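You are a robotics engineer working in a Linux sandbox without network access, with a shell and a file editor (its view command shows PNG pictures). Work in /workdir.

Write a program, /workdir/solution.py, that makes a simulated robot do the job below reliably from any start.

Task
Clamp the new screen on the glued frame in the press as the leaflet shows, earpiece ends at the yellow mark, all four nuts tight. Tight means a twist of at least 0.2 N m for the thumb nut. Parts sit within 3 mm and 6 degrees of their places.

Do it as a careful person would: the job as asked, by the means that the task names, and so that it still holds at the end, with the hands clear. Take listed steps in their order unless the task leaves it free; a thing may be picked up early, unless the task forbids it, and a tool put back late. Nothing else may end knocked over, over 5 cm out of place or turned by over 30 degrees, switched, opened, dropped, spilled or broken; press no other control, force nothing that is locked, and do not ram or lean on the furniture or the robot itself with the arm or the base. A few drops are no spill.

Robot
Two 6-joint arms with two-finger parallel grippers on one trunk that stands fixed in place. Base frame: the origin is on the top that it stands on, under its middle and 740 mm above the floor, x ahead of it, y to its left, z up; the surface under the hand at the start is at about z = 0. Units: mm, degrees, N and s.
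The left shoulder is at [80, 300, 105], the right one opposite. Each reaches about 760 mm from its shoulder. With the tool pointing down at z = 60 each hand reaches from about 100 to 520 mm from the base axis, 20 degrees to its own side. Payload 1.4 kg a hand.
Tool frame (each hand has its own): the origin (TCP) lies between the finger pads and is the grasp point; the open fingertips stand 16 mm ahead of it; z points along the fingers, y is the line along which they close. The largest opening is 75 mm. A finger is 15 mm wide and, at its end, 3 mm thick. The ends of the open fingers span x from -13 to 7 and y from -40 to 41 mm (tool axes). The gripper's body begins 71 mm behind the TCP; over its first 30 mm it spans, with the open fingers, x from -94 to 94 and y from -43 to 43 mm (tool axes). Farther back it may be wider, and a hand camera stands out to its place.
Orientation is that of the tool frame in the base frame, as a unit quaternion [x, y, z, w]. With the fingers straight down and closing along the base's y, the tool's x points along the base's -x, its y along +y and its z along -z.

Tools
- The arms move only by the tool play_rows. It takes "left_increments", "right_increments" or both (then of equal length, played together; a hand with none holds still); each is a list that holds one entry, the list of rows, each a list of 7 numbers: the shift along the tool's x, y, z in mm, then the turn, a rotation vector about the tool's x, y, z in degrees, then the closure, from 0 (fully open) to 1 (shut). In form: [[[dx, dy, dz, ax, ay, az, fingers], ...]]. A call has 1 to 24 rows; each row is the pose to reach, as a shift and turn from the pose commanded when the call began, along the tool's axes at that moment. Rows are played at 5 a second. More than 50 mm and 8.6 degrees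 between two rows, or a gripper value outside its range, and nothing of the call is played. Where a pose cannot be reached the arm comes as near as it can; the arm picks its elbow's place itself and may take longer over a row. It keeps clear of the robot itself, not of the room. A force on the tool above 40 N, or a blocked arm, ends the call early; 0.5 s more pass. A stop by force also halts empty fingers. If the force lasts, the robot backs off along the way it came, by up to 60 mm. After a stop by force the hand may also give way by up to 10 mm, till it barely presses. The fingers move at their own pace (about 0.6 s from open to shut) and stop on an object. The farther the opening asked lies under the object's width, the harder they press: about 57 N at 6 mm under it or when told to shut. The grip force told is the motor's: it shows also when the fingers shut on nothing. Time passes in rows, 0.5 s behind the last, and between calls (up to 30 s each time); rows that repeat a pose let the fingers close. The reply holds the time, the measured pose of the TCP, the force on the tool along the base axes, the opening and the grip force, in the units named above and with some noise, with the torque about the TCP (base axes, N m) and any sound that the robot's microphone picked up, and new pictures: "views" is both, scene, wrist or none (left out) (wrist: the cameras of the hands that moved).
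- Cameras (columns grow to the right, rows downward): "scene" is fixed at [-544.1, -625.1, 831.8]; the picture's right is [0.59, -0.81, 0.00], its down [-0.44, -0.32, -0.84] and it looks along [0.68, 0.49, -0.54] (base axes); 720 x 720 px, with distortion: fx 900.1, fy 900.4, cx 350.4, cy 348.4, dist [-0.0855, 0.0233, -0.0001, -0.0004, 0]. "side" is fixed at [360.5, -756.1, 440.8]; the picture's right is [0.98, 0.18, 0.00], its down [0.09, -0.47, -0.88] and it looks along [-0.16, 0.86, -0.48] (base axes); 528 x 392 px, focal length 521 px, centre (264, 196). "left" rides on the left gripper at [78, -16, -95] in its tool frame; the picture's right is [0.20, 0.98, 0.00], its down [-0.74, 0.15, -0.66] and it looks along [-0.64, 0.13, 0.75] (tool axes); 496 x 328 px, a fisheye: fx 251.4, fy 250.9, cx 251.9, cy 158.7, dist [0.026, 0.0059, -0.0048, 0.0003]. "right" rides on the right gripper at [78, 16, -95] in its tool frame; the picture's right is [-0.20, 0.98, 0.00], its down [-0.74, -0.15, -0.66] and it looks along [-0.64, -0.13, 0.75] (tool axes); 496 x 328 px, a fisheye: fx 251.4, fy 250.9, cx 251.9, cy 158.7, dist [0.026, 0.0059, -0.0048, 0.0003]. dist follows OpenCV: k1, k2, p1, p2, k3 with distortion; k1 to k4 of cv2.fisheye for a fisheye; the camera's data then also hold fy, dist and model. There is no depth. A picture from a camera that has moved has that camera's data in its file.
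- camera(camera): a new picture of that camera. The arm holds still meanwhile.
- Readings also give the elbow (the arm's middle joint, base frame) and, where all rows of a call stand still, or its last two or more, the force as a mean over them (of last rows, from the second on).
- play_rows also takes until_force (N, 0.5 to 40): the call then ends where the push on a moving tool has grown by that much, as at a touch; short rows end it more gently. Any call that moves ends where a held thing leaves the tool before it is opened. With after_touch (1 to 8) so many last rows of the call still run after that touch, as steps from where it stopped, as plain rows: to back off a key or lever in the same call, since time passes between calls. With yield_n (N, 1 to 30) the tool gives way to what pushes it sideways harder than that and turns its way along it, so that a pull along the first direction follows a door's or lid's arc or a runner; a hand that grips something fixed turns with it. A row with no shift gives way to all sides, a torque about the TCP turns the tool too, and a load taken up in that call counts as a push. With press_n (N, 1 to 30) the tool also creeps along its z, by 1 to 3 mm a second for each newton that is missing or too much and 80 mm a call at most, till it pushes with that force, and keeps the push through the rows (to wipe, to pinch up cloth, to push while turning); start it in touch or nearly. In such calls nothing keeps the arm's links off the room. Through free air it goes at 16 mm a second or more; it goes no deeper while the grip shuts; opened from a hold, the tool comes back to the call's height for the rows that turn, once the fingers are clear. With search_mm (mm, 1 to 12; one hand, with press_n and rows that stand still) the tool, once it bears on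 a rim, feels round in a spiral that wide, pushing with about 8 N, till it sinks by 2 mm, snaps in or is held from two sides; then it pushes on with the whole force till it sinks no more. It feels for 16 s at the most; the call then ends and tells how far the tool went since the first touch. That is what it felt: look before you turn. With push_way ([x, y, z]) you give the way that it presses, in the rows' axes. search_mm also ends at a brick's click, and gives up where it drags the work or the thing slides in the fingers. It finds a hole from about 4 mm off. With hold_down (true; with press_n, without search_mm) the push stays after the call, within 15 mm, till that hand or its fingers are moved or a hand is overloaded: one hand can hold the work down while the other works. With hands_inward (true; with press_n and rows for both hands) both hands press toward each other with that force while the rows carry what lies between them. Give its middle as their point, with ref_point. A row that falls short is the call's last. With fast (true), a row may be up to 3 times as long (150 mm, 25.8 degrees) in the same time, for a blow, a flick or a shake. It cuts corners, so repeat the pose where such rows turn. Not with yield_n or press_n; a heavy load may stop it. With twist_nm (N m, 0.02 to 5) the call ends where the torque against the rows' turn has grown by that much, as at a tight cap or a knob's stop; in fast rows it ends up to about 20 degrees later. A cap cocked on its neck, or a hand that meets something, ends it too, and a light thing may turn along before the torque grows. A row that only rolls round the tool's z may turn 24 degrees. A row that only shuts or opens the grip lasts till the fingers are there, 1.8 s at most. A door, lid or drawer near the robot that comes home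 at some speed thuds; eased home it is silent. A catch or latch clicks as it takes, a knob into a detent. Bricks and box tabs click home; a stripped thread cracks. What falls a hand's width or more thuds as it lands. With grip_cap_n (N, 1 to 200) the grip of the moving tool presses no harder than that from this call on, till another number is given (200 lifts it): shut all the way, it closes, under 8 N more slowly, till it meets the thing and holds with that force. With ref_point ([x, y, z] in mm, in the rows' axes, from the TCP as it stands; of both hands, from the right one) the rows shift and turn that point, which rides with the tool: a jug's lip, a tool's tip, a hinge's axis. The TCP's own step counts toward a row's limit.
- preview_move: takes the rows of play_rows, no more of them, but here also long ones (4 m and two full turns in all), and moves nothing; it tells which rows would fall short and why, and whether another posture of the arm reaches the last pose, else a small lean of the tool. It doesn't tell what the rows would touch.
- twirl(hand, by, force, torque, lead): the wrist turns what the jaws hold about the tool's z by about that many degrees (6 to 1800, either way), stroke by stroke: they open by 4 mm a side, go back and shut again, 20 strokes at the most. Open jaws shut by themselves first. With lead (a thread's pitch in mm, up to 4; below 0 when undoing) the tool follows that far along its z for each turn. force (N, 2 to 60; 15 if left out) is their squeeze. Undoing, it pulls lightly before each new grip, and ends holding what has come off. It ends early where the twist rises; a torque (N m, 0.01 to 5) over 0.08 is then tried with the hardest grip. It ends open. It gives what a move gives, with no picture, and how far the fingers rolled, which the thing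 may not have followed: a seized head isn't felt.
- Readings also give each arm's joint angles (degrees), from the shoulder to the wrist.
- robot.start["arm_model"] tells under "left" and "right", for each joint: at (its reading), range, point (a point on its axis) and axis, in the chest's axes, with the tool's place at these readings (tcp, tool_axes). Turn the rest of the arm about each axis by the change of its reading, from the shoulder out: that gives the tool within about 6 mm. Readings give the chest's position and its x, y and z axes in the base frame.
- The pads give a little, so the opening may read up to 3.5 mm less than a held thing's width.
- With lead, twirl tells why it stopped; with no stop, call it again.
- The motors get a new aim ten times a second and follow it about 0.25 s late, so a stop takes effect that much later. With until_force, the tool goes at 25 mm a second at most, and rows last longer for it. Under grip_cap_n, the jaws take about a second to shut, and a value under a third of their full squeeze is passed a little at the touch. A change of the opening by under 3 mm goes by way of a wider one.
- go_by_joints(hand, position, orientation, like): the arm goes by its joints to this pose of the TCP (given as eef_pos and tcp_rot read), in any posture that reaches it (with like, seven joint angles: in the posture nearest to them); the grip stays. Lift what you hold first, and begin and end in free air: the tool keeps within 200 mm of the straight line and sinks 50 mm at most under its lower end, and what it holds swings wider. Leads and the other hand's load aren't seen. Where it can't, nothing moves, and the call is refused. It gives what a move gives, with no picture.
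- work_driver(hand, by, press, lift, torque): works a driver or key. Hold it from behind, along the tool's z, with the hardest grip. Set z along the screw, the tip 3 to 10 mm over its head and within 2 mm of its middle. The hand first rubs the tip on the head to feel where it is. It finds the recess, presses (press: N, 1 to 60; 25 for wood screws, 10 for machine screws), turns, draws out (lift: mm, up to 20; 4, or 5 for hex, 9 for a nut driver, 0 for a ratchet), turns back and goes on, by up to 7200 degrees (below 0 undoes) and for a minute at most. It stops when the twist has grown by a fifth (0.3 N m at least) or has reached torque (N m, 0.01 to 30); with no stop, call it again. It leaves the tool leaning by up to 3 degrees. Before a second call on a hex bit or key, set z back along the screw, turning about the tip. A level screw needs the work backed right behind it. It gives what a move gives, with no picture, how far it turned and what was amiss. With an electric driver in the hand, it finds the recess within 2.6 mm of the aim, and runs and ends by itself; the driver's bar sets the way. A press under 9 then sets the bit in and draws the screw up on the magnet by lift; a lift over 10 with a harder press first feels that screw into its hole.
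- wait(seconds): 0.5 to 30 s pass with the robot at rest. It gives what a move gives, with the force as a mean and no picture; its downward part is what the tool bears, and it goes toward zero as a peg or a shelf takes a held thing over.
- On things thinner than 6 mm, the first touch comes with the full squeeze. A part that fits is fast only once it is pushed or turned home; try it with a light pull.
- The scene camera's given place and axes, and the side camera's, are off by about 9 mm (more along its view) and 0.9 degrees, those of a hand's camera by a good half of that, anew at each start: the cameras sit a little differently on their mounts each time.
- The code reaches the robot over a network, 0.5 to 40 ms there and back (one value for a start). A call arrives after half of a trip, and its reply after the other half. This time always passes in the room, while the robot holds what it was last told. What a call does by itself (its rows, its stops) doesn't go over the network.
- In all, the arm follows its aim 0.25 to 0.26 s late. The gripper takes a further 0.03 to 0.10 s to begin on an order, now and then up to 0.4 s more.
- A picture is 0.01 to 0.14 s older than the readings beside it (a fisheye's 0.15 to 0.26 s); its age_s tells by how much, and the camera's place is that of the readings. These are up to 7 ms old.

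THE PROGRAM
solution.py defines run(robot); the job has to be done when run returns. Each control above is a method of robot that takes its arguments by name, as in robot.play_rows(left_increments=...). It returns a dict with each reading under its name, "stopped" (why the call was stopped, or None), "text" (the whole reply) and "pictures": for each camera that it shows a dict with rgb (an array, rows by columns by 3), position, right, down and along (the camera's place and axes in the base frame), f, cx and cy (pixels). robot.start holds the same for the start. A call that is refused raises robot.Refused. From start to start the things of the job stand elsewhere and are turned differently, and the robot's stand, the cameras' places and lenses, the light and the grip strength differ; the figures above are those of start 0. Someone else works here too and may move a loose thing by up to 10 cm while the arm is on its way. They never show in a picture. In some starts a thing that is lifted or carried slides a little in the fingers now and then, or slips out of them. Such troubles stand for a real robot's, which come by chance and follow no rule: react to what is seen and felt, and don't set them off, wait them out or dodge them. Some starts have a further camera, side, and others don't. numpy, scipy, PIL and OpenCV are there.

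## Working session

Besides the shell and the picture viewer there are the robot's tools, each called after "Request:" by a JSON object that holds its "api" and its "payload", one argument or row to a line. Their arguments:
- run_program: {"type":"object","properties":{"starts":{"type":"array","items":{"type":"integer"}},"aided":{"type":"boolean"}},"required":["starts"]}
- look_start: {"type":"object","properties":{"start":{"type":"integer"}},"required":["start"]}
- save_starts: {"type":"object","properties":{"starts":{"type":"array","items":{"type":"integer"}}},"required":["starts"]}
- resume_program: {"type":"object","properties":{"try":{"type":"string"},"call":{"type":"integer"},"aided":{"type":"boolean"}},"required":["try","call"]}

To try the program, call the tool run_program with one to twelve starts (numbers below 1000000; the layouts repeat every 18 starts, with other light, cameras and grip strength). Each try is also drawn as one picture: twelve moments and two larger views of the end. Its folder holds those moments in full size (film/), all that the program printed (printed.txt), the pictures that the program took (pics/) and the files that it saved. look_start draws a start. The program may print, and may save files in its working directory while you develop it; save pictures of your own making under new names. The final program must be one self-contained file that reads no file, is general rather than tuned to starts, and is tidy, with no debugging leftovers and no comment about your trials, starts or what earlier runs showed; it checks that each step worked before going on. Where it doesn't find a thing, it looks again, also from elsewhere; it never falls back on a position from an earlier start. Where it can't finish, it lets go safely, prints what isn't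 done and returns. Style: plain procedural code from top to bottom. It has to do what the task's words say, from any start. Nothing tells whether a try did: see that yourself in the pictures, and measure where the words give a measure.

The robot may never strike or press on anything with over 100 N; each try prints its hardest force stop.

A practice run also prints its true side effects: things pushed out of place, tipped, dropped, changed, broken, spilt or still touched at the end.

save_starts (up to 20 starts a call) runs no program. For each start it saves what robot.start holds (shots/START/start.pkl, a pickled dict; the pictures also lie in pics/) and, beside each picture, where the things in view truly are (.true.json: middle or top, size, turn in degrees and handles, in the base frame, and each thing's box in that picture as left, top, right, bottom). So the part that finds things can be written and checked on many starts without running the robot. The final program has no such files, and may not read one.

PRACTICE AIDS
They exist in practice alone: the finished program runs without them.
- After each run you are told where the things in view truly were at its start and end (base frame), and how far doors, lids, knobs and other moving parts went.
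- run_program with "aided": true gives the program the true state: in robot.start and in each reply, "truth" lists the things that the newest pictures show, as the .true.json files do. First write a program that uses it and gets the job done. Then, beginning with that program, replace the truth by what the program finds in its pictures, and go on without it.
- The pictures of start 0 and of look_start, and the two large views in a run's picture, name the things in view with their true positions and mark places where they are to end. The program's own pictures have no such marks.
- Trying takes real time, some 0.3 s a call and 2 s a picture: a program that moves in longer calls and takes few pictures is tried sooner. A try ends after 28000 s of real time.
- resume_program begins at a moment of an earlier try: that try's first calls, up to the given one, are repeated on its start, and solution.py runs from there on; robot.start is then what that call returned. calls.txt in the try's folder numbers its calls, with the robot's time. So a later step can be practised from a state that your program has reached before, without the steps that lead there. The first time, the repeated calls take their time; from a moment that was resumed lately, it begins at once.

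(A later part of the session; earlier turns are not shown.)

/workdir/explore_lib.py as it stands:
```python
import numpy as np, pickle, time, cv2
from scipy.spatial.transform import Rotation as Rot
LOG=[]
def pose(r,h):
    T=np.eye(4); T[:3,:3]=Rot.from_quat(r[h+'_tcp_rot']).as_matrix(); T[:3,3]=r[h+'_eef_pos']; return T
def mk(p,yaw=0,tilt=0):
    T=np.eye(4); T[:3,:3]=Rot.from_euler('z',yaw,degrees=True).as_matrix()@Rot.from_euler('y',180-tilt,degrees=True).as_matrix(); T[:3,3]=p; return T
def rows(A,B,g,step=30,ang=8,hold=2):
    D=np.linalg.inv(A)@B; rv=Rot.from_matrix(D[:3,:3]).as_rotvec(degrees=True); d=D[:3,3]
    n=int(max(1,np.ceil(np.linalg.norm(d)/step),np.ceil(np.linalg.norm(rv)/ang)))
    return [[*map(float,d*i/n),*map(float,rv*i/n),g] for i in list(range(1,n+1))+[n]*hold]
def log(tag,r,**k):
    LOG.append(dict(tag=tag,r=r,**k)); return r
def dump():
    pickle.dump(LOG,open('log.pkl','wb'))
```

```bash
cd /workdir; ls runs/003_start0 runs/003_start0/pics; cat runs/003_start0/calls.txt | cut -c1-200; grep -v "right_\|chest\|truth\|'name'" runs/003_start0/printed.txt | cut -c1-400 | head -120
```

```text
runs/003_start0:
calls.txt
film
film.png
log.pkl
pics
printed.txt
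solution.py

runs/003_start0/pics:
000_left.json
000_left.png
000_right.json
000_right.png
000_scene.json
000_scene.png
000_side.json
000_side.png
002_left.json
002_left.png
003_left.json
003_left.png
004_left.json
004_left.png
006_left.json
006_left.png
007_left.json
007_left.png
009_left.json
009_left.png
010_left.json
010_left.png
011_left.json
011_left.png
013_left.json
013_left.png
014_left.json
014_left.png
015_left.json
015_left.png
017_left.json
017_left.png
018_left.json
018_left.png
1 0.9 s go_by_joints
2 2.0 s play_rows
3 3.4 s play_rows
4 6.0 s play_rows
5 9.3 s play_rows
6 11.1 s play_rows
7 13.8 s play_rows
8 15.6 s play_rows
9 18.3 s play_rows
10 21.1 s play_rows
11 22.6 s play_rows
12 24.4 s play_rows
13 26.2 s play_rows
14 27.9 s play_rows
15 28.0 s preview_move
t: 0.9
left_eef_pos: [389.2, 230.9, 148.4]
left_tcp_rot: [0.003, 1.0, -0.003, -0.002]
left_ft_force: [-1.8, 0.4, -0.2]
left_ft_torque: [-0.01, 0.01, 0.0]
left_gripper_width: 75.0
left_grasp_force: 0.0
left_joint angles: [10.3, 25.0, 0.0, 68.6, 86.5, 89.6, 10.0]
left_elbow: [190.2, 276.9, 344.2]
[390, 90, 150] -30 0 1.539107322692871
t: 2.0
left_eef_pos: [388.6, 176.6, 149.5]
left_tcp_rot: [0.103, 0.995, -0.004, 0.005]
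left_ft_force: [-1.7, 0.9, -1.4]
left_ft_torque: [-0.04, -0.01, -0.02]
left_gripper_width: 75.0
left_grasp_force: 0.0
left_joint angles: [19.5, 28.2, 0.0, 63.5, 87.6, 89.7, 7.7]
left_elbow: [199.6, 252.2, 338.8]
left hand out of reach, approached as far as the arm can: row 3 (row 3: joint 4 at its end (1 is at the shoulder); short by 28.0 mm and 6.0 degrees)
left joints allow a turn about the tool's z of: [130.0, -110.0]
[390, 90, 100] -30 0 1.7910077571868896
t: 3.4
left_eef_pos: [391.1, 174.7, 99.2]
left_tcp_rot: [0.103, 0.995, -0.004, 0.001]
left_ft_force: [1.0, -0.1, 0.5]
left_mean force: [1.34, -0.13, 0.57]
left_ft_torque: [-0.03, 0.01, 0.02]
left_gripper_width: 75.0
left_grasp_force: 0.0
left_joint angles: [19.6, 28.1, 0.0, 75.3, 76.4, 89.7, 7.8]
left_elbow: [197.0, 251.8, 336.0]
left joints allow a turn about the tool's z of: [130.0, -110.0]
[390, 90, 100] -90 0 2.5465314388275146
t: 6.0
left_eef_pos: [390.0, 174.6, 96.1]
left_tcp_rot: [0.584, 0.812, 0.0, 0.001]
left_ft_force: [1.7, 0.2, 0.2]
left_mean force: [1.72, -0.87, 0.32]
left_ft_torque: [-0.03, 0.01, 0.0]
left_gripper_width: 75.0
left_grasp_force: 0.1
left_joint angles: [25.9, 24.7, 0.0, 81.0, 74.3, 90.0, -45.6]
left_elbow: [174.9, 242.9, 344.5]
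left joints allow a turn about the tool's z of: [70.0, -170.0]
[390, 90, 100] 0 0 4.160491466522217
t: 9.3
left_eef_pos: [390.0, 173.2, 95.5]
left_tcp_rot: [-0.151, 0.988, 0.001, 0.0]
left_ft_force: [2.1, -0.5, -0.1]
left_mean force: [1.86, -0.74, 0.46]
left_ft_torque: [0.01, 0.0, -0.03]
left_gripper_width: 75.0
left_grasp_force: 0.1
left_joint angles: [17.0, 26.3, 0.0, 78.8, 75.0, 90.0, 34.4]
left_elbow: [191.2, 261.6, 342.2]
left joints allow a turn about the tool's z of: [160.0, -80.0]
[390, 90, 100] 30 0 1.853092908859253
t: 11.1
left_eef_pos: [389.6, 172.6, 95.1]
left_tcp_rot: [-0.402, 0.916, 0.001, -0.001]
left_ft_force: [0.6, -0.3, 0.5]
left_mean force: [1.86, -0.88, -0.02]
left_ft_torque: [-0.01, 0.02, 0.0]
left_gripper_width: 75.0
left_grasp_force: 0.0
left_joint angles: [14.8, 22.3, 0.0, 84.6, 73.2, 90.0, 62.2]
left_elbow: [174.7, 266.6, 349.8]
left joints allow a turn about the tool's z of: [190.0, -50.0]
[420, 100, 110] -30 25 3.374185085296631
t: 13.8
left_eef_pos: [416.4, 193.8, 106.4]
left_tcp_rot: [0.097, 0.972, -0.02, 0.214]
left_ft_force: [1.8, -0.6, 0.4]
left_mean force: [1.41, -0.61, 0.3]
left_ft_torque: [0.03, 0.03, 0.02]
left_gripper_width: 75.0
left_grasp_force: 0.0
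left_joint angles: [17.1, 8.8, 0.0, 100.1, 46.4, 92.5, 5.2]
left_elbow: [118.3, 283.6, 364.9]
left joints allow a turn about the tool's z of: [130.0, -110.0]
[350, 120, 110] -30 -20 1.7688953876495361
t: 15.6
left_eef_pos: [354.9, 194.8, 106.9]
left_tcp_rot: [0.106, 0.99, 0.011, -0.094]
left_ft_force: [0.4, 1.0, -0.4]
left_ft_torque: [-0.02, -0.02, -0.03]
left_gripper_width: 75.0
left_grasp_force: 0.0
left_joint angles: [18.3, 29.3, 0.0, 74.6, 87.0, 89.0, 6.0]
left_elbow: [202.8, 255.5, 332.8]
left hand out of reach, approached as far as the arm can: row 6 (row 6: joint 4 at its end (1 is at the shoulder); short by 12.0 mm and 8.0 degrees)
left joints allow a turn about the tool's z of: [130.0, -110.0]
[450, 90, 180] -10 45 2.4668071269989014
t: 18.3
left_eef_pos: [449.1, 197.0, 187.6]
left_tcp_rot: [-0.068, 0.897, 0.009, 0.437]
left_ft_force: [0.8, 0.0, 0.8]
left_mean force: [0.87, -0.43, 0.67]
left_ft_torque: [0.02, 0.02, -0.01]
left_gripper_width: 75.0
left_grasp_force: 0.0
left_joint angles: [21.2, -4.6, 0.0, 107.1, 28.8, 110.7, 20.4]
left_elbow: [57.1, 297.1, 367.5]
left joints allow a turn about the tool's z of: [140.0, -100.0]
[390, 305, 80] 0 0 2.8931784629821777
t: 21.1
left_eef_pos: [338.8, 377.6, 69.0]
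left_tcp_rot: [-0.157, 0.985, -0.025, 0.07]
left_ft_force: [-0.8, -1.4, -0.5]
left_mean force: [-0.85, -0.17, -0.21]
left_ft_torque: [0.02, 0.04, 0.0]
left_gripper_width: 75.0
left_grasp_force: 0.0
left_joint angles: [-17.9, 7.7, 0.0, 108.5, 56.4, 85.9, 0.4]
left_elbow: [114.4, 317.0, 364.8]
left joints allow a turn about the tool's z of: [120.0, -120.0]
[300, 305, 80] 0 0 1.9487991333007812
t: 22.6
left_eef_pos: [256.7, 350.7, 57.6]
```

```bash
cd /workdir; cat > mont.py <<'E'
import sys,cv2,numpy as np
def mont(ims,out,cols=3,sc=1.0,labels=None):
    ims=[cv2.imread(i) if isinstance(i,str) else i for i in ims]
    ims=[cv2.resize(i,None,fx=sc,fy=sc,interpolation=cv2.INTER_CUBIC if sc>1 else cv2.INTER_AREA) for i in ims]
    H=max(i.shape[0] for i in ims); W=max(i.shape[1] for i in ims)
    rows=(len(ims)+cols-1)//cols
    M=np.zeros((rows*H,cols*W,3),np.uint8)
    for k,i in enumerate(ims):
        M[k//cols*H:k//cols*H+i.shape[0],k%cols*W:k%cols*W+i.shape[1]]=i
        if labels: cv2.putText(M,str(labels[k]),(k%cols*W+4,k//cols*H+14),0,0.45,(0,255,255),1)
    cv2.imwrite(out,M)
if __name__=='__main__':
    f=sys.argv[4:]
    mont(f,sys.argv[1],int(sys.argv[2]),float(sys.argv[3]),[x.split('/')[-1] for x in f])
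E
python3 mont.py v/a.png 3 1.2 runs/003_start0/pics/0{02,03,04,06,07,09,11,15,18}_left.png
```

```text
(no output)
```

View /workdir/v/a.png

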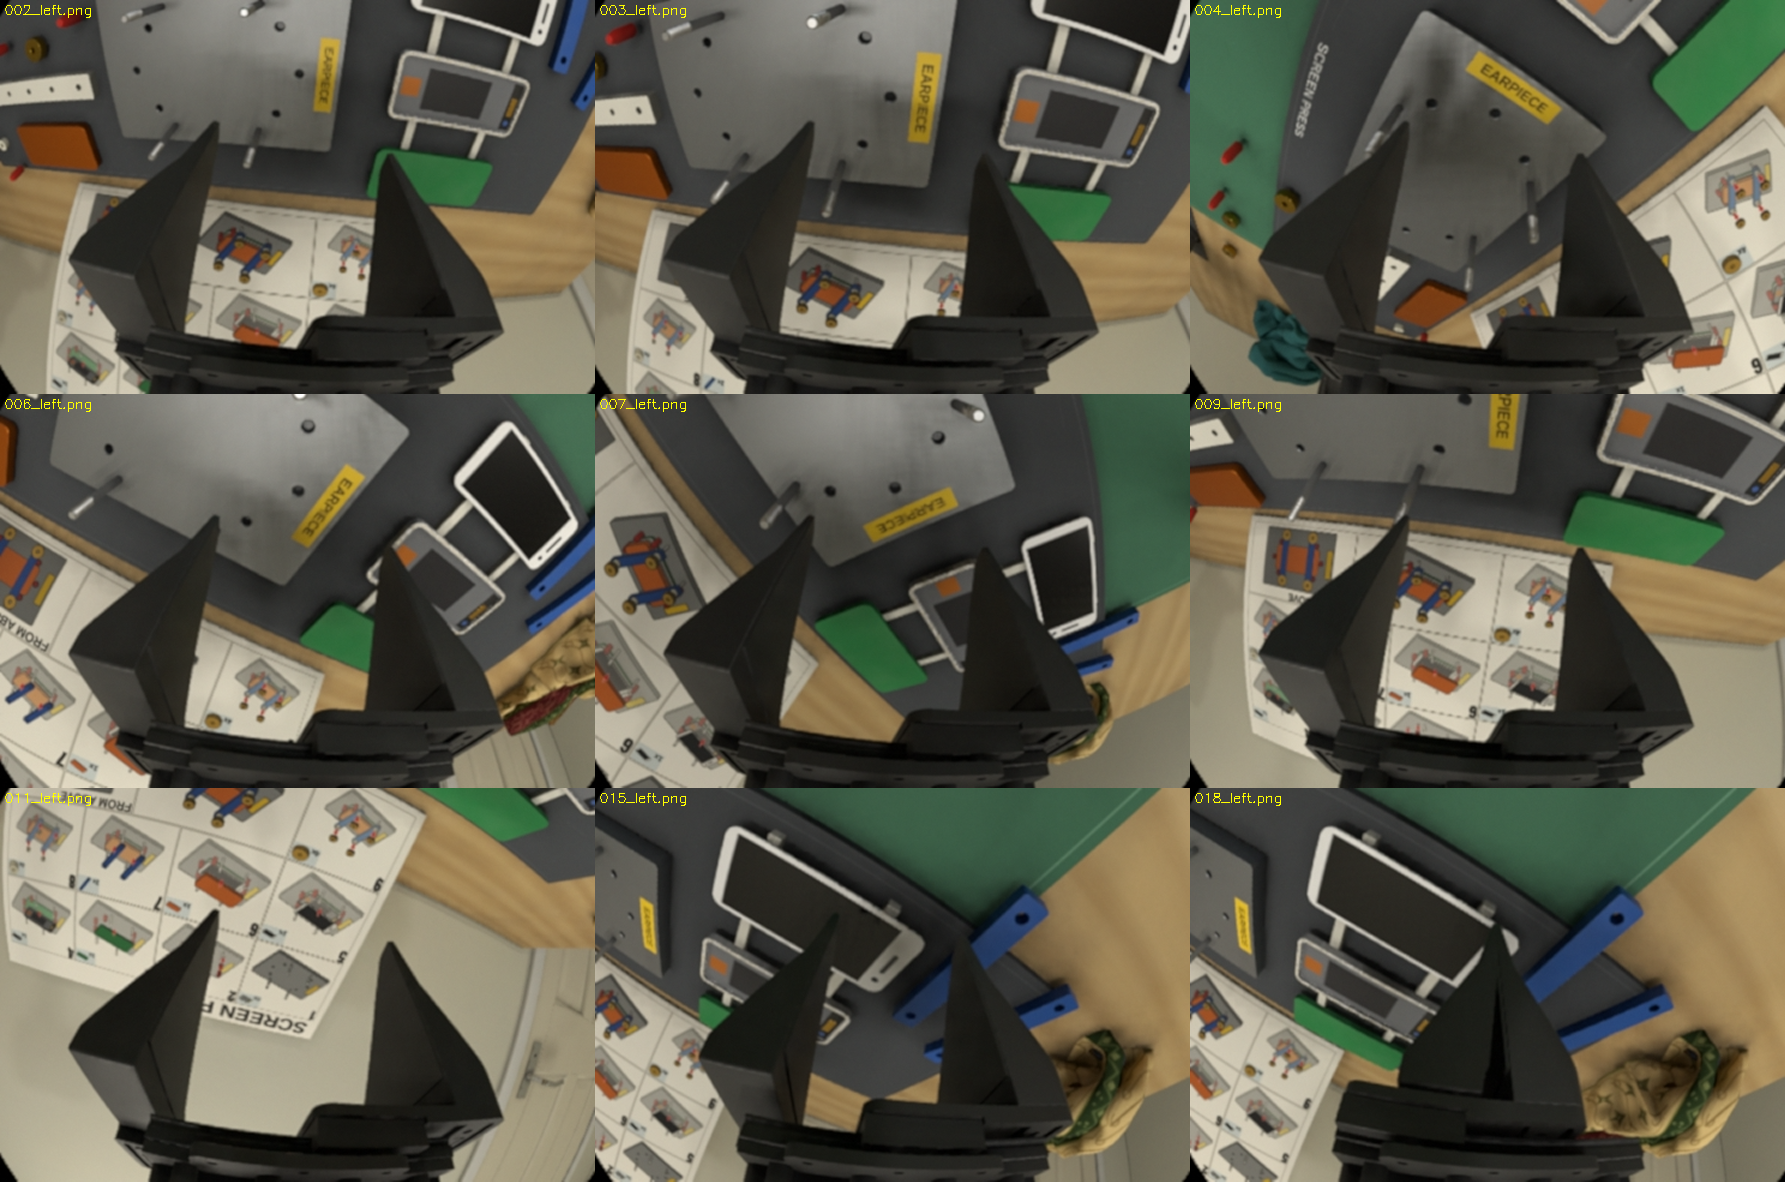

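```bash
cd /workdir; cat > t1.py <<'E'
import pickle,numpy as np
from explore_lib import *
np.set_printoptions(precision=2,suppress=True,linewidth=160)
L=pickle.load(open('runs/003_start0/log.pkl','rb'))
M=L[0]['r']['arm_model']['left']
def fk(M,q):
    T=np.eye(4)
    for i in range(7):
        a=np.array(M['axis'][i]); 
        if not a.any(): continue
        R=Rot.from_rotvec(a/np.linalg.norm(a)*(q[i]-M['at'][i]),degrees=True).as_matrix(); p=np.array(M['point'][i])
        J=np.eye(4); J[:3,:3]=R; J[:3,3]=p-R@p; T=T@J
    T0=np.eye(4); T0[:3,:3]=np.array(M['tool_axes']).T; T0[:3,3]=M['tcp']
    T=T@T0; T[2,3]+=105; return T
for e in L:
    r=e['r']; T=pose(r,'left'); F=fk(M,r['left_joint angles'])
    print(e['tag'],T[:3,3],(F-T)[:3,3],Rot.from_matrix(F[:3,:3]@T[:3,:3].T).as_rotvec(degrees=True), r['left_gripper_width'])
    if 'left' in r['pictures']:
        p=r['pictures']['left']; print('     cam',T[:3,:3].T@(p['position']-T[:3,3]),T[:3,:3].T@p['along'],T[:3,:3].T@p['right'])
for s in range(18):
    d=pickle.load(open(f'shots/{s}/start.pkl','rb'))
    for h in('left','right'):
        p=d['pictures'][h]; T=pose(d,h)
        print(s,h,T[:3,:3].T@(p['position']-T[:3,3]),T[:3,:3].T@p['along'],p['f'],p['fy'],p['cx'],p['cy'],p['dist'],p['rgb'].shape, 'side' in d['pictures'],d['arm_model'][h]['point'][0])
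E
python3 t1.py
```

```text
start [396.3 295.9 121.3] [ 0.02 -0.26  0.19] [ 0.06  0.05 -0.1 ] 75.0
     cam [ 78.07 -16.56 -95.1 ] [-0.64  0.13  0.76] [ 0.2   0.98 -0.  ]
gbj [389.2 230.9 148.4] [-0.08  0.39  0.27] [-0.03 -0.07  0.04] 75.0
mv [388.6 176.6 149.5] [-0.2  -0.03  0.17] [-0.   -0.05  0.02] 75.0
     cam [ 78.41 -16.56 -94.84] [-0.64  0.13  0.75] [ 0.2   0.98 -0.  ]
mv [391.1 174.7  99.2] [-0.05  0.2  -0.07] [ 0.12 -0.03  0.02] 75.0
     cam [ 78.29 -16.87 -94.79] [-0.64  0.13  0.75] [ 0.2   0.98 -0.  ]
mv [390.  174.6  96.1] [ 0.1   0.1  -0.01] [ 0.07  0.08 -0.05] 75.0
     cam [ 77.96 -16.39 -95.35] [-0.64  0.13  0.75] [0.2  0.98 0.  ]
mv [390.  173.2  95.5] [-0.25  0.03  0.12] [-0.08  0.07  0.02] 75.0
     cam [ 78.23 -16.18 -95.16] [-0.64  0.13  0.75] [0.2  0.98 0.  ]
mv [389.6 172.6  95.1] [-0.11  0.1   0.16] [-0.03 -0.06  0.01] 75.0
     cam [ 78.48 -16.01 -95.16] [-0.64  0.13  0.75] [0.2  0.98 0.  ]
mv [416.4 193.8 106.4] [ 0.32 -0.08  0.35] [-0.06  0.    0.03] 75.0
     cam [ 77.85 -16.59 -95.32] [-0.64  0.13  0.75] [ 0.2   0.98 -0.  ]
mv [354.9 194.8 106.9] [-0.01 -0.18  0.2 ] [0.07 0.06 0.01] 75.0
     cam [ 78.26 -16.46 -95.29] [-0.64  0.13  0.75] [ 0.2   0.98 -0.  ]
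mv [449.1 197.  187.6] [ 0.14 -0.31  0.11] [ 0.01 -0.05 -0.02] 75.0
     cam [ 78.05 -16.56 -95.23] [-0.64  0.13  0.75] [ 0.2   0.98 -0.  ]
mv [338.8 377.6  69. ] [-0.1  -0.34 -0.17] [-0.06  0.08 -0.09] 75.0
     cam [ 78.23 -16.26 -95.16] [-0.64  0.13  0.75] [ 0.2   0.98 -0.  ]
mv [256.7 350.7  57.6] [-0.03  0.29 -0.12] [ 0.08 -0.09  0.05] 75.0
     cam [ 78.74 -16.29 -94.86] [-0.64  0.13  0.75] [0.2  0.98 0.  ]
grip [256.2 350.5  58.1] [ 0.28  0.06 -0.06] [ 0.1  -0.06 -0.05] 52.9
     cam [ 78.38 -16.35 -95.06] [-0.64  0.13  0.75] [ 0.2   0.98 -0.  ]
grip [256.1 350.1  57.8] [-0.02 -0.12 -0.16] [ 0.06  0.04 -0.05] 29.9
     cam [ 78.23 -16.3  -95.25] [-0.64  0.13  0.75] [ 0.2   0.98 -0.  ]
grip [255.9 350.5  57.7] [-0.02  0.24 -0.06] [0.07 0.04 0.05] 0.2
     cam [ 78.12 -16.33 -95.33] [-0.64  0.13  0.75] [ 0.2   0.98 -0.  ]
0 left [ 78.07 -16.56 -95.1 ] [-0.64  0.13  0.76] 251.4 250.9 251.9 158.7 [ 0.03  0.01 -0.    0.  ] (328, 496, 3) True [60.0, 300.0, -40.9]
0 right [ 78.13  16.48 -95.31] [-0.64 -0.13  0.75] 251.4 250.9 251.9 158.7 [ 0.03  0.01 -0.    0.  ] (328, 496, 3) True [60.0, -300.0, -40.9]
1 left [ 77.68 -16.17 -94.79] [-0.64  0.13  0.75] 251.4 250.9 251.9 158.7 [ 0.03  0.01 -0.    0.  ] (328, 496, 3) True [60.0, 300.0, -40.9]
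1 right [ 77.86  15.85 -94.99] [-0.64 -0.13  0.75] 251.4 250.9 251.9 158.7 [ 0.03  0.01 -0.    0.  ] (328, 496, 3) True [60.0, -300.0, -40.9]
2 left [ 77.08 -16.77 -95.25] [-0.64  0.13  0.76] 251.4 250.9 251.9 158.7 [ 0.03  0.01 -0.    0.  ] (328, 496, 3) True [60.0, 300.0, -40.9]
2 right [ 78.43  15.58 -95.31] [-0.64 -0.13  0.75] 251.4 250.9 251.9 158.7 [ 0.03  0.01 -0.    0.  ] (328, 496, 3) True [60.0, -300.0, -40.9]
3 left [ 77.3  -16.71 -95.15] [-0.64  0.13  0.75] 251.4 250.9 251.9 158.7 [ 0.03  0.01 -0.    0.  ] (328, 496, 3) True [60.0, 300.0, -40.9]
3 right [ 78.2   15.92 -95.31] [-0.64 -0.14  0.75] 251.4 250.9 251.9 158.7 [ 0.03  0.01 -0.    0.  ] (328, 496, 3) True [60.0, -300.0, -40.9]
4 left [ 78.16 -15.07 -95.33] [-0.64  0.13  0.75] 251.4 250.9 251.9 158.7 [ 0.03  0.01 -0.    0.  ] (328, 496, 3) True [60.0, 300.0, -40.9]
4 right [ 77.46  16.18 -95.53] [-0.64 -0.13  0.75] 251.4 250.9 251.9 158.7 [ 0.03  0.01 -0.    0.  ] (328, 496, 3) True [60.0, -300.0, -40.9]
5 left [ 77.75 -17.02 -95.43] [-0.64  0.13  0.75] 251.4 250.9 251.9 158.7 [ 0.03  0.01 -0.    0.  ] (328, 496, 3) True [60.0, 300.0, -40.9]
5 right [ 78.7   15.78 -95.44] [-0.64 -0.13  0.75] 251.4 250.9 251.9 158.7 [ 0.03  0.01 -0.    0.  ] (328, 496, 3) True [60.0, -300.0, -40.9]
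6 left [ 78.38 -16.26 -95.26] [-0.64  0.14  0.75] 251.4 250.9 251.9 158.7 [ 0.03  0.01 -0.    0.  ] (328, 496, 3) True [60.0, 300.0, -40.9]
6 right [ 77.89  16.76 -95.28] [-0.65 -0.13  0.75] 251.4 250.9 251.9 158.7 [ 0.03  0.01 -0.    0.  ] (328, 496, 3) True [60.0, -300.0, -40.9]
7 left [ 77.92 -16.91 -95.36] [-0.64  0.13  0.75] 251.4 250.9 251.9 158.7 [ 0.03  0.01 -0.    0.  ] (328, 496, 3) True [60.0, 300.0, -40.9]
7 right [ 78.43  16.08 -95.51] [-0.64 -0.13  0.75] 251.4 250.9 251.9 158.7 [ 0.03  0.01 -0.    0.  ] (328, 496, 3) True [60.0, -300.0, -40.9]
8 left [ 76.99 -16.01 -95.11] [-0.64  0.13  0.75] 251.4 250.9 251.9 158.7 [ 0.03  0.01 -0.    0.  ] (328, 496, 3) True [60.0, 300.0, -40.9]
8 right [ 77.76  15.76 -95.52] [-0.64 -0.13  0.75] 251.4 250.9 251.9 158.7 [ 0.03  0.01 -0.    0.  ] (328, 496, 3) True [60.0, -300.0, -40.9]
9 left [ 77.1  -16.31 -95.26] [-0.64  0.13  0.75] 251.4 250.9 251.9 158.7 [ 0.03  0.01 -0.    0.  ] (328, 496, 3) True [60.0, 300.0, -40.9]
9 right [ 78.17  15.41 -95.19] [-0.64 -0.13  0.75] 251.4 250.9 251.9 158.7 [ 0.03  0.01 -0.    0.  ] (328, 496, 3) True [60.0, -300.0, -40.9]
10 left [ 77.91 -15.51 -95.07] [-0.64  0.13  0.76] 251.4 250.9 251.9 158.7 [ 0.03  0.01 -0.    0.  ] (328, 496, 3) True [60.0, 300.0, -40.9]
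10 right [ 77.65  15.92 -95.27] [-0.64 -0.13  0.75] 251.4 250.9 251.9 158.7 [ 0.03  0.01 -0.    0.  ] (328, 496, 3) True [60.0, -300.0, -40.9]
11 left [ 77.43 -16.21 -95.27] [-0.64  0.13  0.75] 251.4 250.9 251.9 158.7 [ 0.03  0.01 -0.    0.  ] (328, 496, 3) True [60.0, 300.0, -40.9]
11 right [ 78.16  15.67 -95.47] [-0.64 -0.13  0.75] 251.4 250.9 251.9 158.7 [ 0.03  0.01 -0.    0.  ] (328, 496, 3) True [60.0, -300.0, -40.9]
12 left [ 78.46 -15.67 -94.88] [-0.64  0.13  0.75] 251.4 250.9 251.9 158.7 [ 0.03  0.01 -0.    0.  ] (328, 496, 3) True [60.0, 300.0, -40.9]
12 right [ 77.77  16.32 -95.27] [-0.64 -0.13  0.75] 251.4 250.9 251.9 158.7 [ 0.03  0.01 -0.    0.  ] (328, 496, 3) True [60.0, -300.0, -40.9]
13 left [ 77.63 -15.55 -95.11] [-0.64  0.13  0.76] 251.4 250.9 251.9 158.7 [ 0.03  0.01 -0.    0.  ] (328, 496, 3) True [60.0, 300.0, -40.9]
13 right [ 77.6   15.73 -95.33] [-0.64 -0.13  0.76] 251.4 250.9 251.9 158.7 [ 0.03  0.01 -0.    0.  ] (328, 496, 3) True [60.0, -300.0, -40.9]
14 left [ 77.38 -15.76 -95.27] [-0.64  0.13  0.75] 251.4 250.9 251.9 158.7 [ 0.03  0.01 -0.    0.  ] (328, 496, 3) True [60.0, 300.0, -40.9]
14 right [ 77.57  15.92 -95.28] [-0.64 -0.13  0.75] 251.4 250.9 251.9 158.7 [ 0.03  0.01 -0.    0.  ] (328, 496, 3) True [60.0, -300.0, -40.9]
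15 left [ 78.2  -15.42 -95.04] [-0.64  0.13  0.75] 251.4 250.9 251.9 158.7 [ 0.03  0.01 -0.    0.  ] (328, 496, 3) True [60.0, 300.0, -40.9]
15 right [ 77.38  16.22 -95.38] [-0.64 -0.13  0.75] 251.4 250.9 251.9 158.7 [ 0.03  0.01 -0.    0.  ] (328, 496, 3) True [60.0, -300.0, -40.9]
16 left [ 78.37 -16.16 -95.31] [-0.64  0.13  0.76] 251.4 250.9 251.9 158.7 [ 0.03  0.01 -0.    0.  ] (328, 496, 3) True [60.0, 300.0, -40.9]
16 right [ 77.81  16.37 -95.28] [-0.64 -0.13  0.76] 251.4 250.9 251.9 158.7 [ 0.03  0.01 -0.    0.  ] (328, 496, 3) True [60.0, -300.0, -40.9]
17 left [ 77.67 -16.96 -95.  ] [-0.64  0.13  0.75] 251.4 250.9 251.9 158.7 [ 0.03  0.01 -0.    0.  ] (328, 496, 3) True [60.0, 300.0, -40.9]
17 right [ 78.04  16.07 -95.19] [-0.64 -0.14  0.75] 251.4 250.9 251.9 158.7 [ 0.03  0.01 -0.    0.  ] (328, 496, 3) True [60.0, -300.0, -40.9]
```

```bash
cd /workdir; cat > t2.py <<'E'
import pickle,numpy as np
from explore_lib import *
np.set_printoptions(precision=2,suppress=True,linewidth=160)
out=[]
for s in range(18):
  for h in('left','right'):
    d=pickle.load(open(f'shots/{s}/start.pkl','rb')); M=d['arm_model'][h]
    P=np.array(M['point']);A=np.array(M['axis']);q=M['at'];R=np.array(M['tool_axes']).T;t=np.array(M['tcp'])
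    # wrist centre: closest point of axes 5,6
    a,b=A[5],A[6]; x=np.linalg.lstsq(np.c_[a,-b],P[6]-P[5],rcond=None)[0]; W=P[5]+x[0]*a; W2=P[6]+x[1]*b
    u=P[3]-P[1]; f=P[4]-P[3]
    out.append([np.linalg.norm(u),np.degrees(np.arctan2(np.hypot(*u[:2]),u[2]))-q[1],np.linalg.norm(f),np.degrees(np.arctan2(np.hypot(*f[:2]),f[2]))-q[1]-q[3],np.linalg.norm(W-P[4]),np.linalg.norm(W-W2),*(R.T@(W-t)),*(R.T@(P[4]-t)),np.degrees(np.arctan2(R[0,2],R[2,2]))%360-q[1]-q[3]-q[4]])
out=np.array(out);print(out[::2].mean(0),out[1::2].mean(0),out.std(0),sep='\n')
E
python3 t2.py
python3 -c "
import cv2
from mont import mont
mont([cv2.imread(f'shots/{s}/pics/000_left.png')[60:,30:460] for s in range(0,12)],'v/a.png',4,1.0)"
```

```text
[ 264.02   -0.    252.26  -13.76   74.01    0.04  -44.     -0.02 -166.3   -43.99   -0.58 -240.32    0.01]
[ 264.03   -0.    252.24  -13.76   74.01    0.03  -44.01   -0.01 -166.29  -43.99    0.54 -240.29    0.  ]
[0.03 0.01 0.04 0.01 0.04 0.03 0.04 0.04 0.05 0.04 0.57 0.05 0.  ]
```

View /workdir/v/a.png

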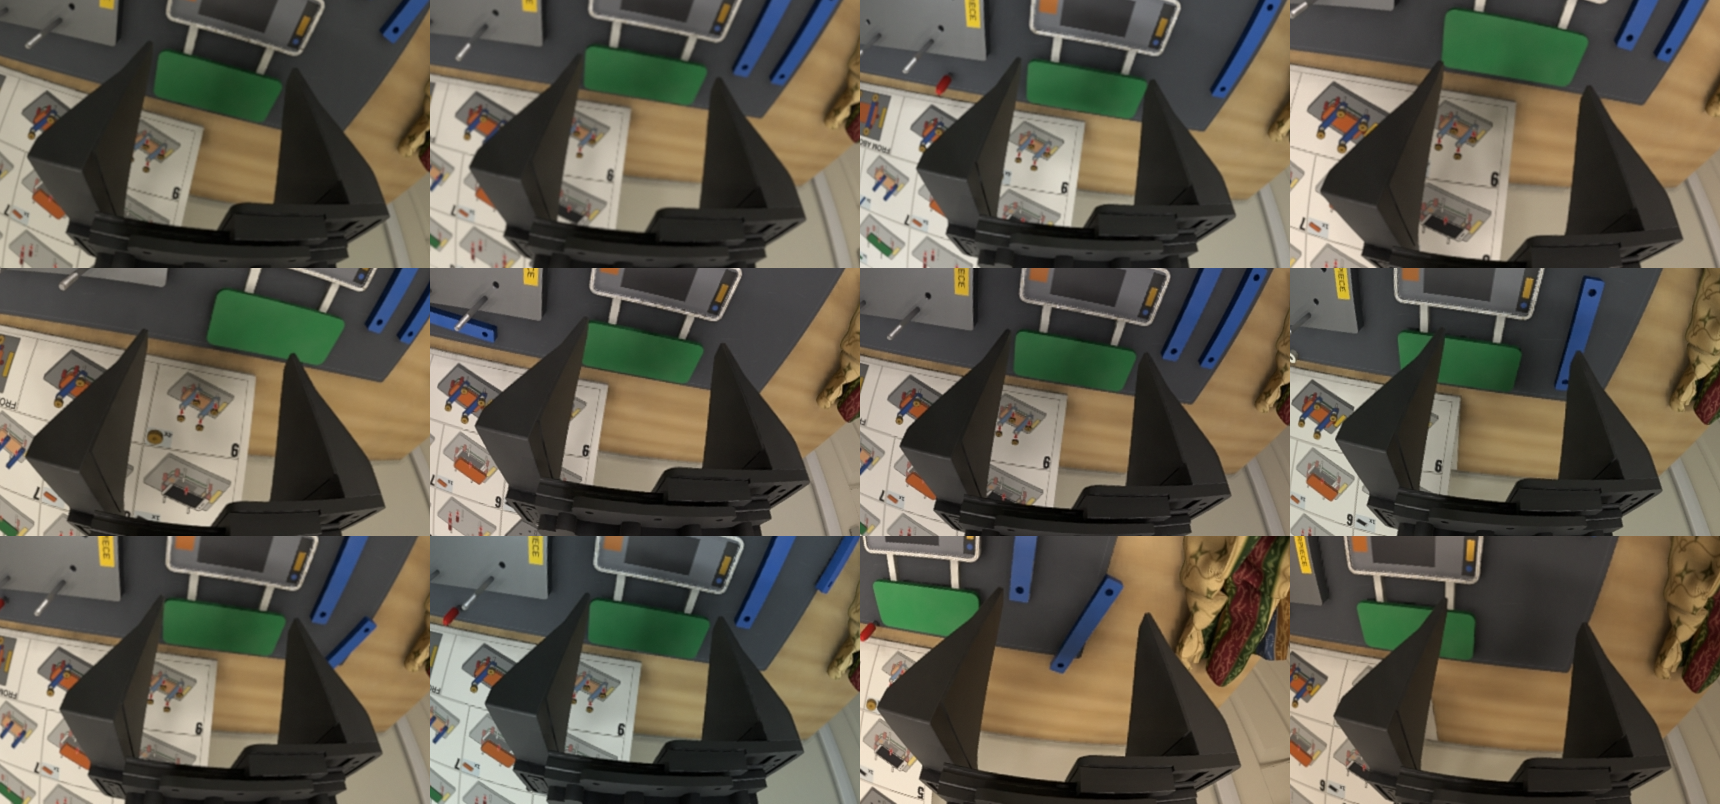

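```bash
cd /workdir; cat > kin.py <<'E'
import numpy as np, pickle, time, cv2
from scipy.spatial.transform import Rotation as Rot
SIDE={'left':1.0,'right':-1.0}
UPPER,FORE,FORE_BEND,WRIST=264.0,252.25,np.radians(13.76),74.0
TCP_FROM_WRIST=np.array([44.0,0,166.3])
def rx(a): c,s=np.cos(a),np.sin(a); return np.array([[1,0,0],[0,c,-s],[0,s,c]])
def ry(a): c,s=np.cos(a),np.sin(a); return np.array([[c,0,s],[0,1,0],[-s,0,c]])
def rz(a): c,s=np.cos(a),np.sin(a); return np.array([[c,-s,0],[s,c,0],[0,0,1]])
def frame(R,p):
    T=np.eye(4); T[:3,:3]=R; T[:3,3]=p; return T
def inv(T): return frame(T[:3,:3].T,-T[:3,:3].T@T[:3,3])
def fk(h,q):
    R1=rz(q[0]); a=q[1]+q[2]-FORE_BEND; b=q[1]+q[2]+q[3]
    r=20+UPPER*np.sin(q[1])+FORE*np.sin(a)+WRIST*np.sin(b); z=105+UPPER*np.cos(q[1])+FORE*np.cos(a)+WRIST*np.cos(b)
    R=R1@ry(b)@rx(q[4])@rz(q[5])
    return frame(R,np.array([60,300*SIDE[h],0])+R1@[r,0,z]+R@TCP_FROM_WRIST)
LO=np.radians([-140,-88,2,-88,-88,-118]); HI=np.radians([140,118,175,88,88,118])
def ik(h,T):
    R=T[:3,:3]; W=T[:3,3]-R@TCP_FROM_WRIST-[60,300*SIDE[h],105]
    q0=np.arctan2(W[1],W[0]); M=rz(-q0)@R
    b=np.arctan2(M[0,2],M[2,2])%(2*np.pi); q4=-np.arcsin(np.clip(M[1,2],-1,1)); q5=np.arctan2(M[1,0],M[1,1])
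    r=np.hypot(W[0],W[1])-20-WRIST*np.sin(b); z=W[2]-WRIST*np.cos(b)
    c=(r*r+z*z-UPPER**2-FORE**2)/(2*UPPER*FORE); e=np.arccos(np.clip(c,-1,1))
    q1=np.arctan2(r,z)-np.arctan2(FORE*np.sin(e),UPPER+FORE*np.cos(e)); q2=e+FORE_BEND
    q=np.array([q0,q1,q2,b-q1-q2,q4,q5])
    return q,np.degrees(min(np.min(q-LO),np.min(HI-q),e-0.3))
def pose(r,h): return frame(Rot.from_quat(r[h+'_tcp_rot']).as_matrix(),r[h+'_eef_pos'])
def mk(p,yaw=0,tilt=0): return frame(rz(np.radians(yaw))@ry(np.radians(180-tilt)),p)
def row(A,B,g):
    D=inv(A)@B; return [*map(float,D[:3,3]),*map(float,Rot.from_matrix(D[:3,:3]).as_rotvec(degrees=True)),float(g)]
def rays(pic,uv):
    K=np.array([[pic['f'],0,pic['cx']],[0,pic.get('fy',pic['f']),pic['cy']],[0,0,1]]); uv=np.asarray(uv,float).reshape(-1,2)
    m=(uv-K[:2,2])/[K[0,0],K[1,1]]
    if pic.get('model')=='fisheye':
        td=np.maximum(np.hypot(*m.T),1e-9); t=td.copy(); k=pic['dist']
        for _ in range(6): t=td/(1+k[0]*t**2+k[1]*t**4+k[2]*t**6+k[3]*t**8)
        return np.c_[m*(np.sin(t)/td)[:,None],np.cos(t)]
    m=cv2.undistortPoints(uv[:,None],K,np.asarray(pic.get('dist',np.zeros(5)),float))[:,0]
    d=np.c_[m,np.ones(len(m))]; return d/np.linalg.norm(d,axis=1)[:,None]
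def pixels(pic,X):
    X=np.asarray(X,float); x,y,z=X[...,0],X[...,1],X[...,2]; k=pic.get('dist',np.zeros(5))
    if pic.get('model')=='fisheye':
        r=np.maximum(np.hypot(x,y),1e-9); t=np.arctan2(r,z); t2=np.minimum(t*t,2.5); s=t*(1+t2*(k[0]+t2*(k[1]+t2*(k[2]+t2*k[3]))))/r; u,v=x*s,y*s
    else:
        z=np.maximum(z,1); x,y=x/z,y/z; r2=np.minimum(x*x+y*y,1); s=1+r2*(k[0]+r2*(k[1]+r2*k[4]))
        u=x*s+2*k[2]*x*y+k[3]*(r2+2*x*x); v=y*s+2*k[3]*x*y+k[2]*(r2+2*y*y)
    return np.stack([pic['f']*u+pic['cx'],pic.get('fy',pic['f'])*v+pic['cy']],-1)
def campose(pic):
    U,_,V=np.linalg.svd(np.c_[pic['right'],pic['down'],pic['along']]); return frame(U@V,pic['position'])
def apply(T,X): return np.asarray(X,float)@T[:3,:3].T+T[:3,3]
def project(pic,C,X): return pixels(pic,apply(inv(C),X))
def on_plane(pic,C,uv,z):
    d=rays(pic,uv)@C[:3,:3].T; return C[:3,3]+d*((z-C[2,3])/d[:,2])[:,None]
def twist(v): return frame(Rot.from_rotvec(v[3:]).as_matrix(),v[:3])
E
cat > t3.py <<'E'
from kin import *
np.set_printoptions(precision=2,suppress=True,linewidth=160)
L=pickle.load(open('runs/003_start0/log.pkl','rb'))
for e in L[:12:3]:
    r=e['r']; T=pose(r,'left'); q,m=ik('left',T); print(np.degrees(q),m,r['left_joint angles'],np.abs(fk('left',q)-T).max())
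r=L[0]['r'];print(np.degrees(ik('right',pose(r,'right'))[0]),r['right_joint angles'])
d=pickle.load(open('shots/8/start.pkl','rb'));p=d['pictures']['scene'];C=campose(p)
uv=np.array([(148,981),(47,1012),(381,1110),(357,1187),(252,1221),(208,978),(378,1070),(13,1128),(189,1228),(107,886),(547,1125)])/4+[330,40]
print(on_plane(p,C,uv,22))
E
python3 t3.py
```

```text
[-0.42 24.63 75.41 80.3   0.46 -0.41] 7.703897340102367 [0.5, 24.7, 0.0, 75.3, 80.4, 89.6, 0.4] 1.4210854715202004e-14
[-19.57  28.11  75.25  76.42   0.42  -7.75] 11.581608166684719 [19.6, 28.1, 0.0, 75.3, 76.4, 89.7, 7.8] 7.105427357601002e-14
[-14.82  22.38  84.5   73.28  -0.02 -62.21] 14.724512044099935 [14.8, 22.3, 0.0, 84.6, 73.2, 90.0, 62.2] 8.526512829121202e-14
[-21.15  -4.64 107.12  28.86 -20.66 -20.4 ] 59.139273924332905 [21.2, -4.6, 0.0, 107.1, 28.8, 110.7, 20.4] 8.526512829121202e-14
[ 0.51 25.44 73.69 81.9  -0.35  0.51] [0.5, 25.4, 0.0, 73.8, 81.8, 89.6, 0.5]
[[426.51 161.66  22.  ]
 [389.43 177.7   22.  ]
 [427.52  55.8   22.  ]
 [391.43  38.27  22.  ]
 [355.08  54.6   22.  ]
 [442.22 146.4   22.  ]
 [443.38  69.35  22.  ]
 [336.   145.65  22.  ]
 [338.53  68.32  22.  ]
 [458.21 209.03  22.  ]
 [459.59   7.87  22.  ]]
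```

```bash
cd /workdir; cat > ex.py <<'E'
LOG=[]; CMD={}
def log(tag,r,**k):
    r={a:b for a,b in r.items() if a!='text'}
    LOG.append(dict(tag=tag,r=r,**k)); return r
def dump(): pickle.dump(LOG,open('log.pkl','wb'))
def gbj(robot,h,T):
    r=robot.go_by_joints(hand=h,position=list(map(float,T[:3,3])),orientation=list(map(float,Rot.from_matrix(T[:3,:3]).as_quat()))); CMD[h]=T
    return log('gbj',r,cmd=dict(CMD))
def path(h,T,g,hold=2):
    A=CMD[h]; q0=ik(h,A)[0]; q1,m=ik(h,T); assert m>0,(h,T,m)
    for n in range(1,100):
        P=[fk(h,q0+(q1-q0)*i/n) for i in range(n+1)]
        if all(np.linalg.norm(x[:3])<45 and np.linalg.norm(x[3:6])<8.3 for x in (row(a,b,g) for a,b in zip(P,P[1:]))): break
    return P[1:]+[T]*hold
def play(robot,paths,g,tag='mv',**kw):
    n=max(len(p) for p in paths.values()); paths={h:p+[p[-1]]*(n-len(p)) for h,p in paths.items()}
    for i in range(0,n,24):
        k=dict(kw)
        if i+24<n: k.pop('views',None)
        r=robot.play_rows(**{h+'_increments':[[row(CMD[h],T,g) for T in p[i:i+24]]] for h,p in paths.items()},**k)
        for h,p in paths.items(): CMD[h]=p[i:i+24][-1]
        if r['stopped'] or 'reach' in r['text']: print(r['text'])
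    return log(tag,r,cmd=dict(CMD))
def aim(p,yaw,tilt,d,roll=0):
    T=mk([0,0,0],yaw,tilt)@frame(rx(np.radians(roll)),[0,0,0]); R=T[:3,:3]
    return frame(R,np.array(p)-R@(np.array([78,0,-95])+d*np.array([-0.5,0,0.866])))
E
cat kin.py ex.py > solution.py; cat >> solution.py <<'E'
def run(robot):
    r=log('start',robot.start); rng=np.random.default_rng(1)
    pad=[t for t in r['truth'] if t['name']=='bed pad'][0]['centre']
    P=np.array([pad[0]-90,pad[1]-200,22.]); print(P)
    home={h:mk([330,320*SIDE[h],150],0,10) for h in SIDE}
    for h in SIDE: gbj(robot,h,home[h])
    play(robot,{h:path(h,mk([380,400*SIDE[h],260],25*SIDE[h],60),0) for h in SIDE},0,'fing',views='wrist')
    for g in (0.33,0.66,1.0):
        play(robot,{h:[CMD[h]]*5 for h in SIDE},g,'fing',views='wrist')
    play(robot,{h:path(h,home[h],0) for h in SIDE},0)
    for h in SIDE:
        c=[]
        while len(c)<12:
            T=aim(P+rng.uniform(-20,20,3)*[1,1,0],rng.uniform(-130,130),rng.uniform(-25,30),rng.uniform(190,260),rng.uniform(-15,15))
            if ik(h,T)[1]>4 and T[2,3]>125 and T[0,3]<P[0]+70: c.append(T)
        c.sort(key=lambda T:ik(h,T)[0][5])
        for T in c: play(robot,{h:path(h,T,0)},0,'press',views='wrist')
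        T=mk([300,200*SIDE[h],130],-30*SIDE[h],0); play(robot,{h:path(h,T,0)},0)
        for ax in range(3):
            for d in (1,2,4,8,7,6,4,0):
                U=T.copy(); U[ax,3]+=d; r=play(robot,{h:[U]},0,'hyst'); print(h,ax,d,np.round(pose(r,h)[:3,3]-T[:3,3],1),r[h+'_ft_force'])
        play(robot,{h:path(h,home[h],0)},0)
    dump()
E
```

```text
(no output)
```

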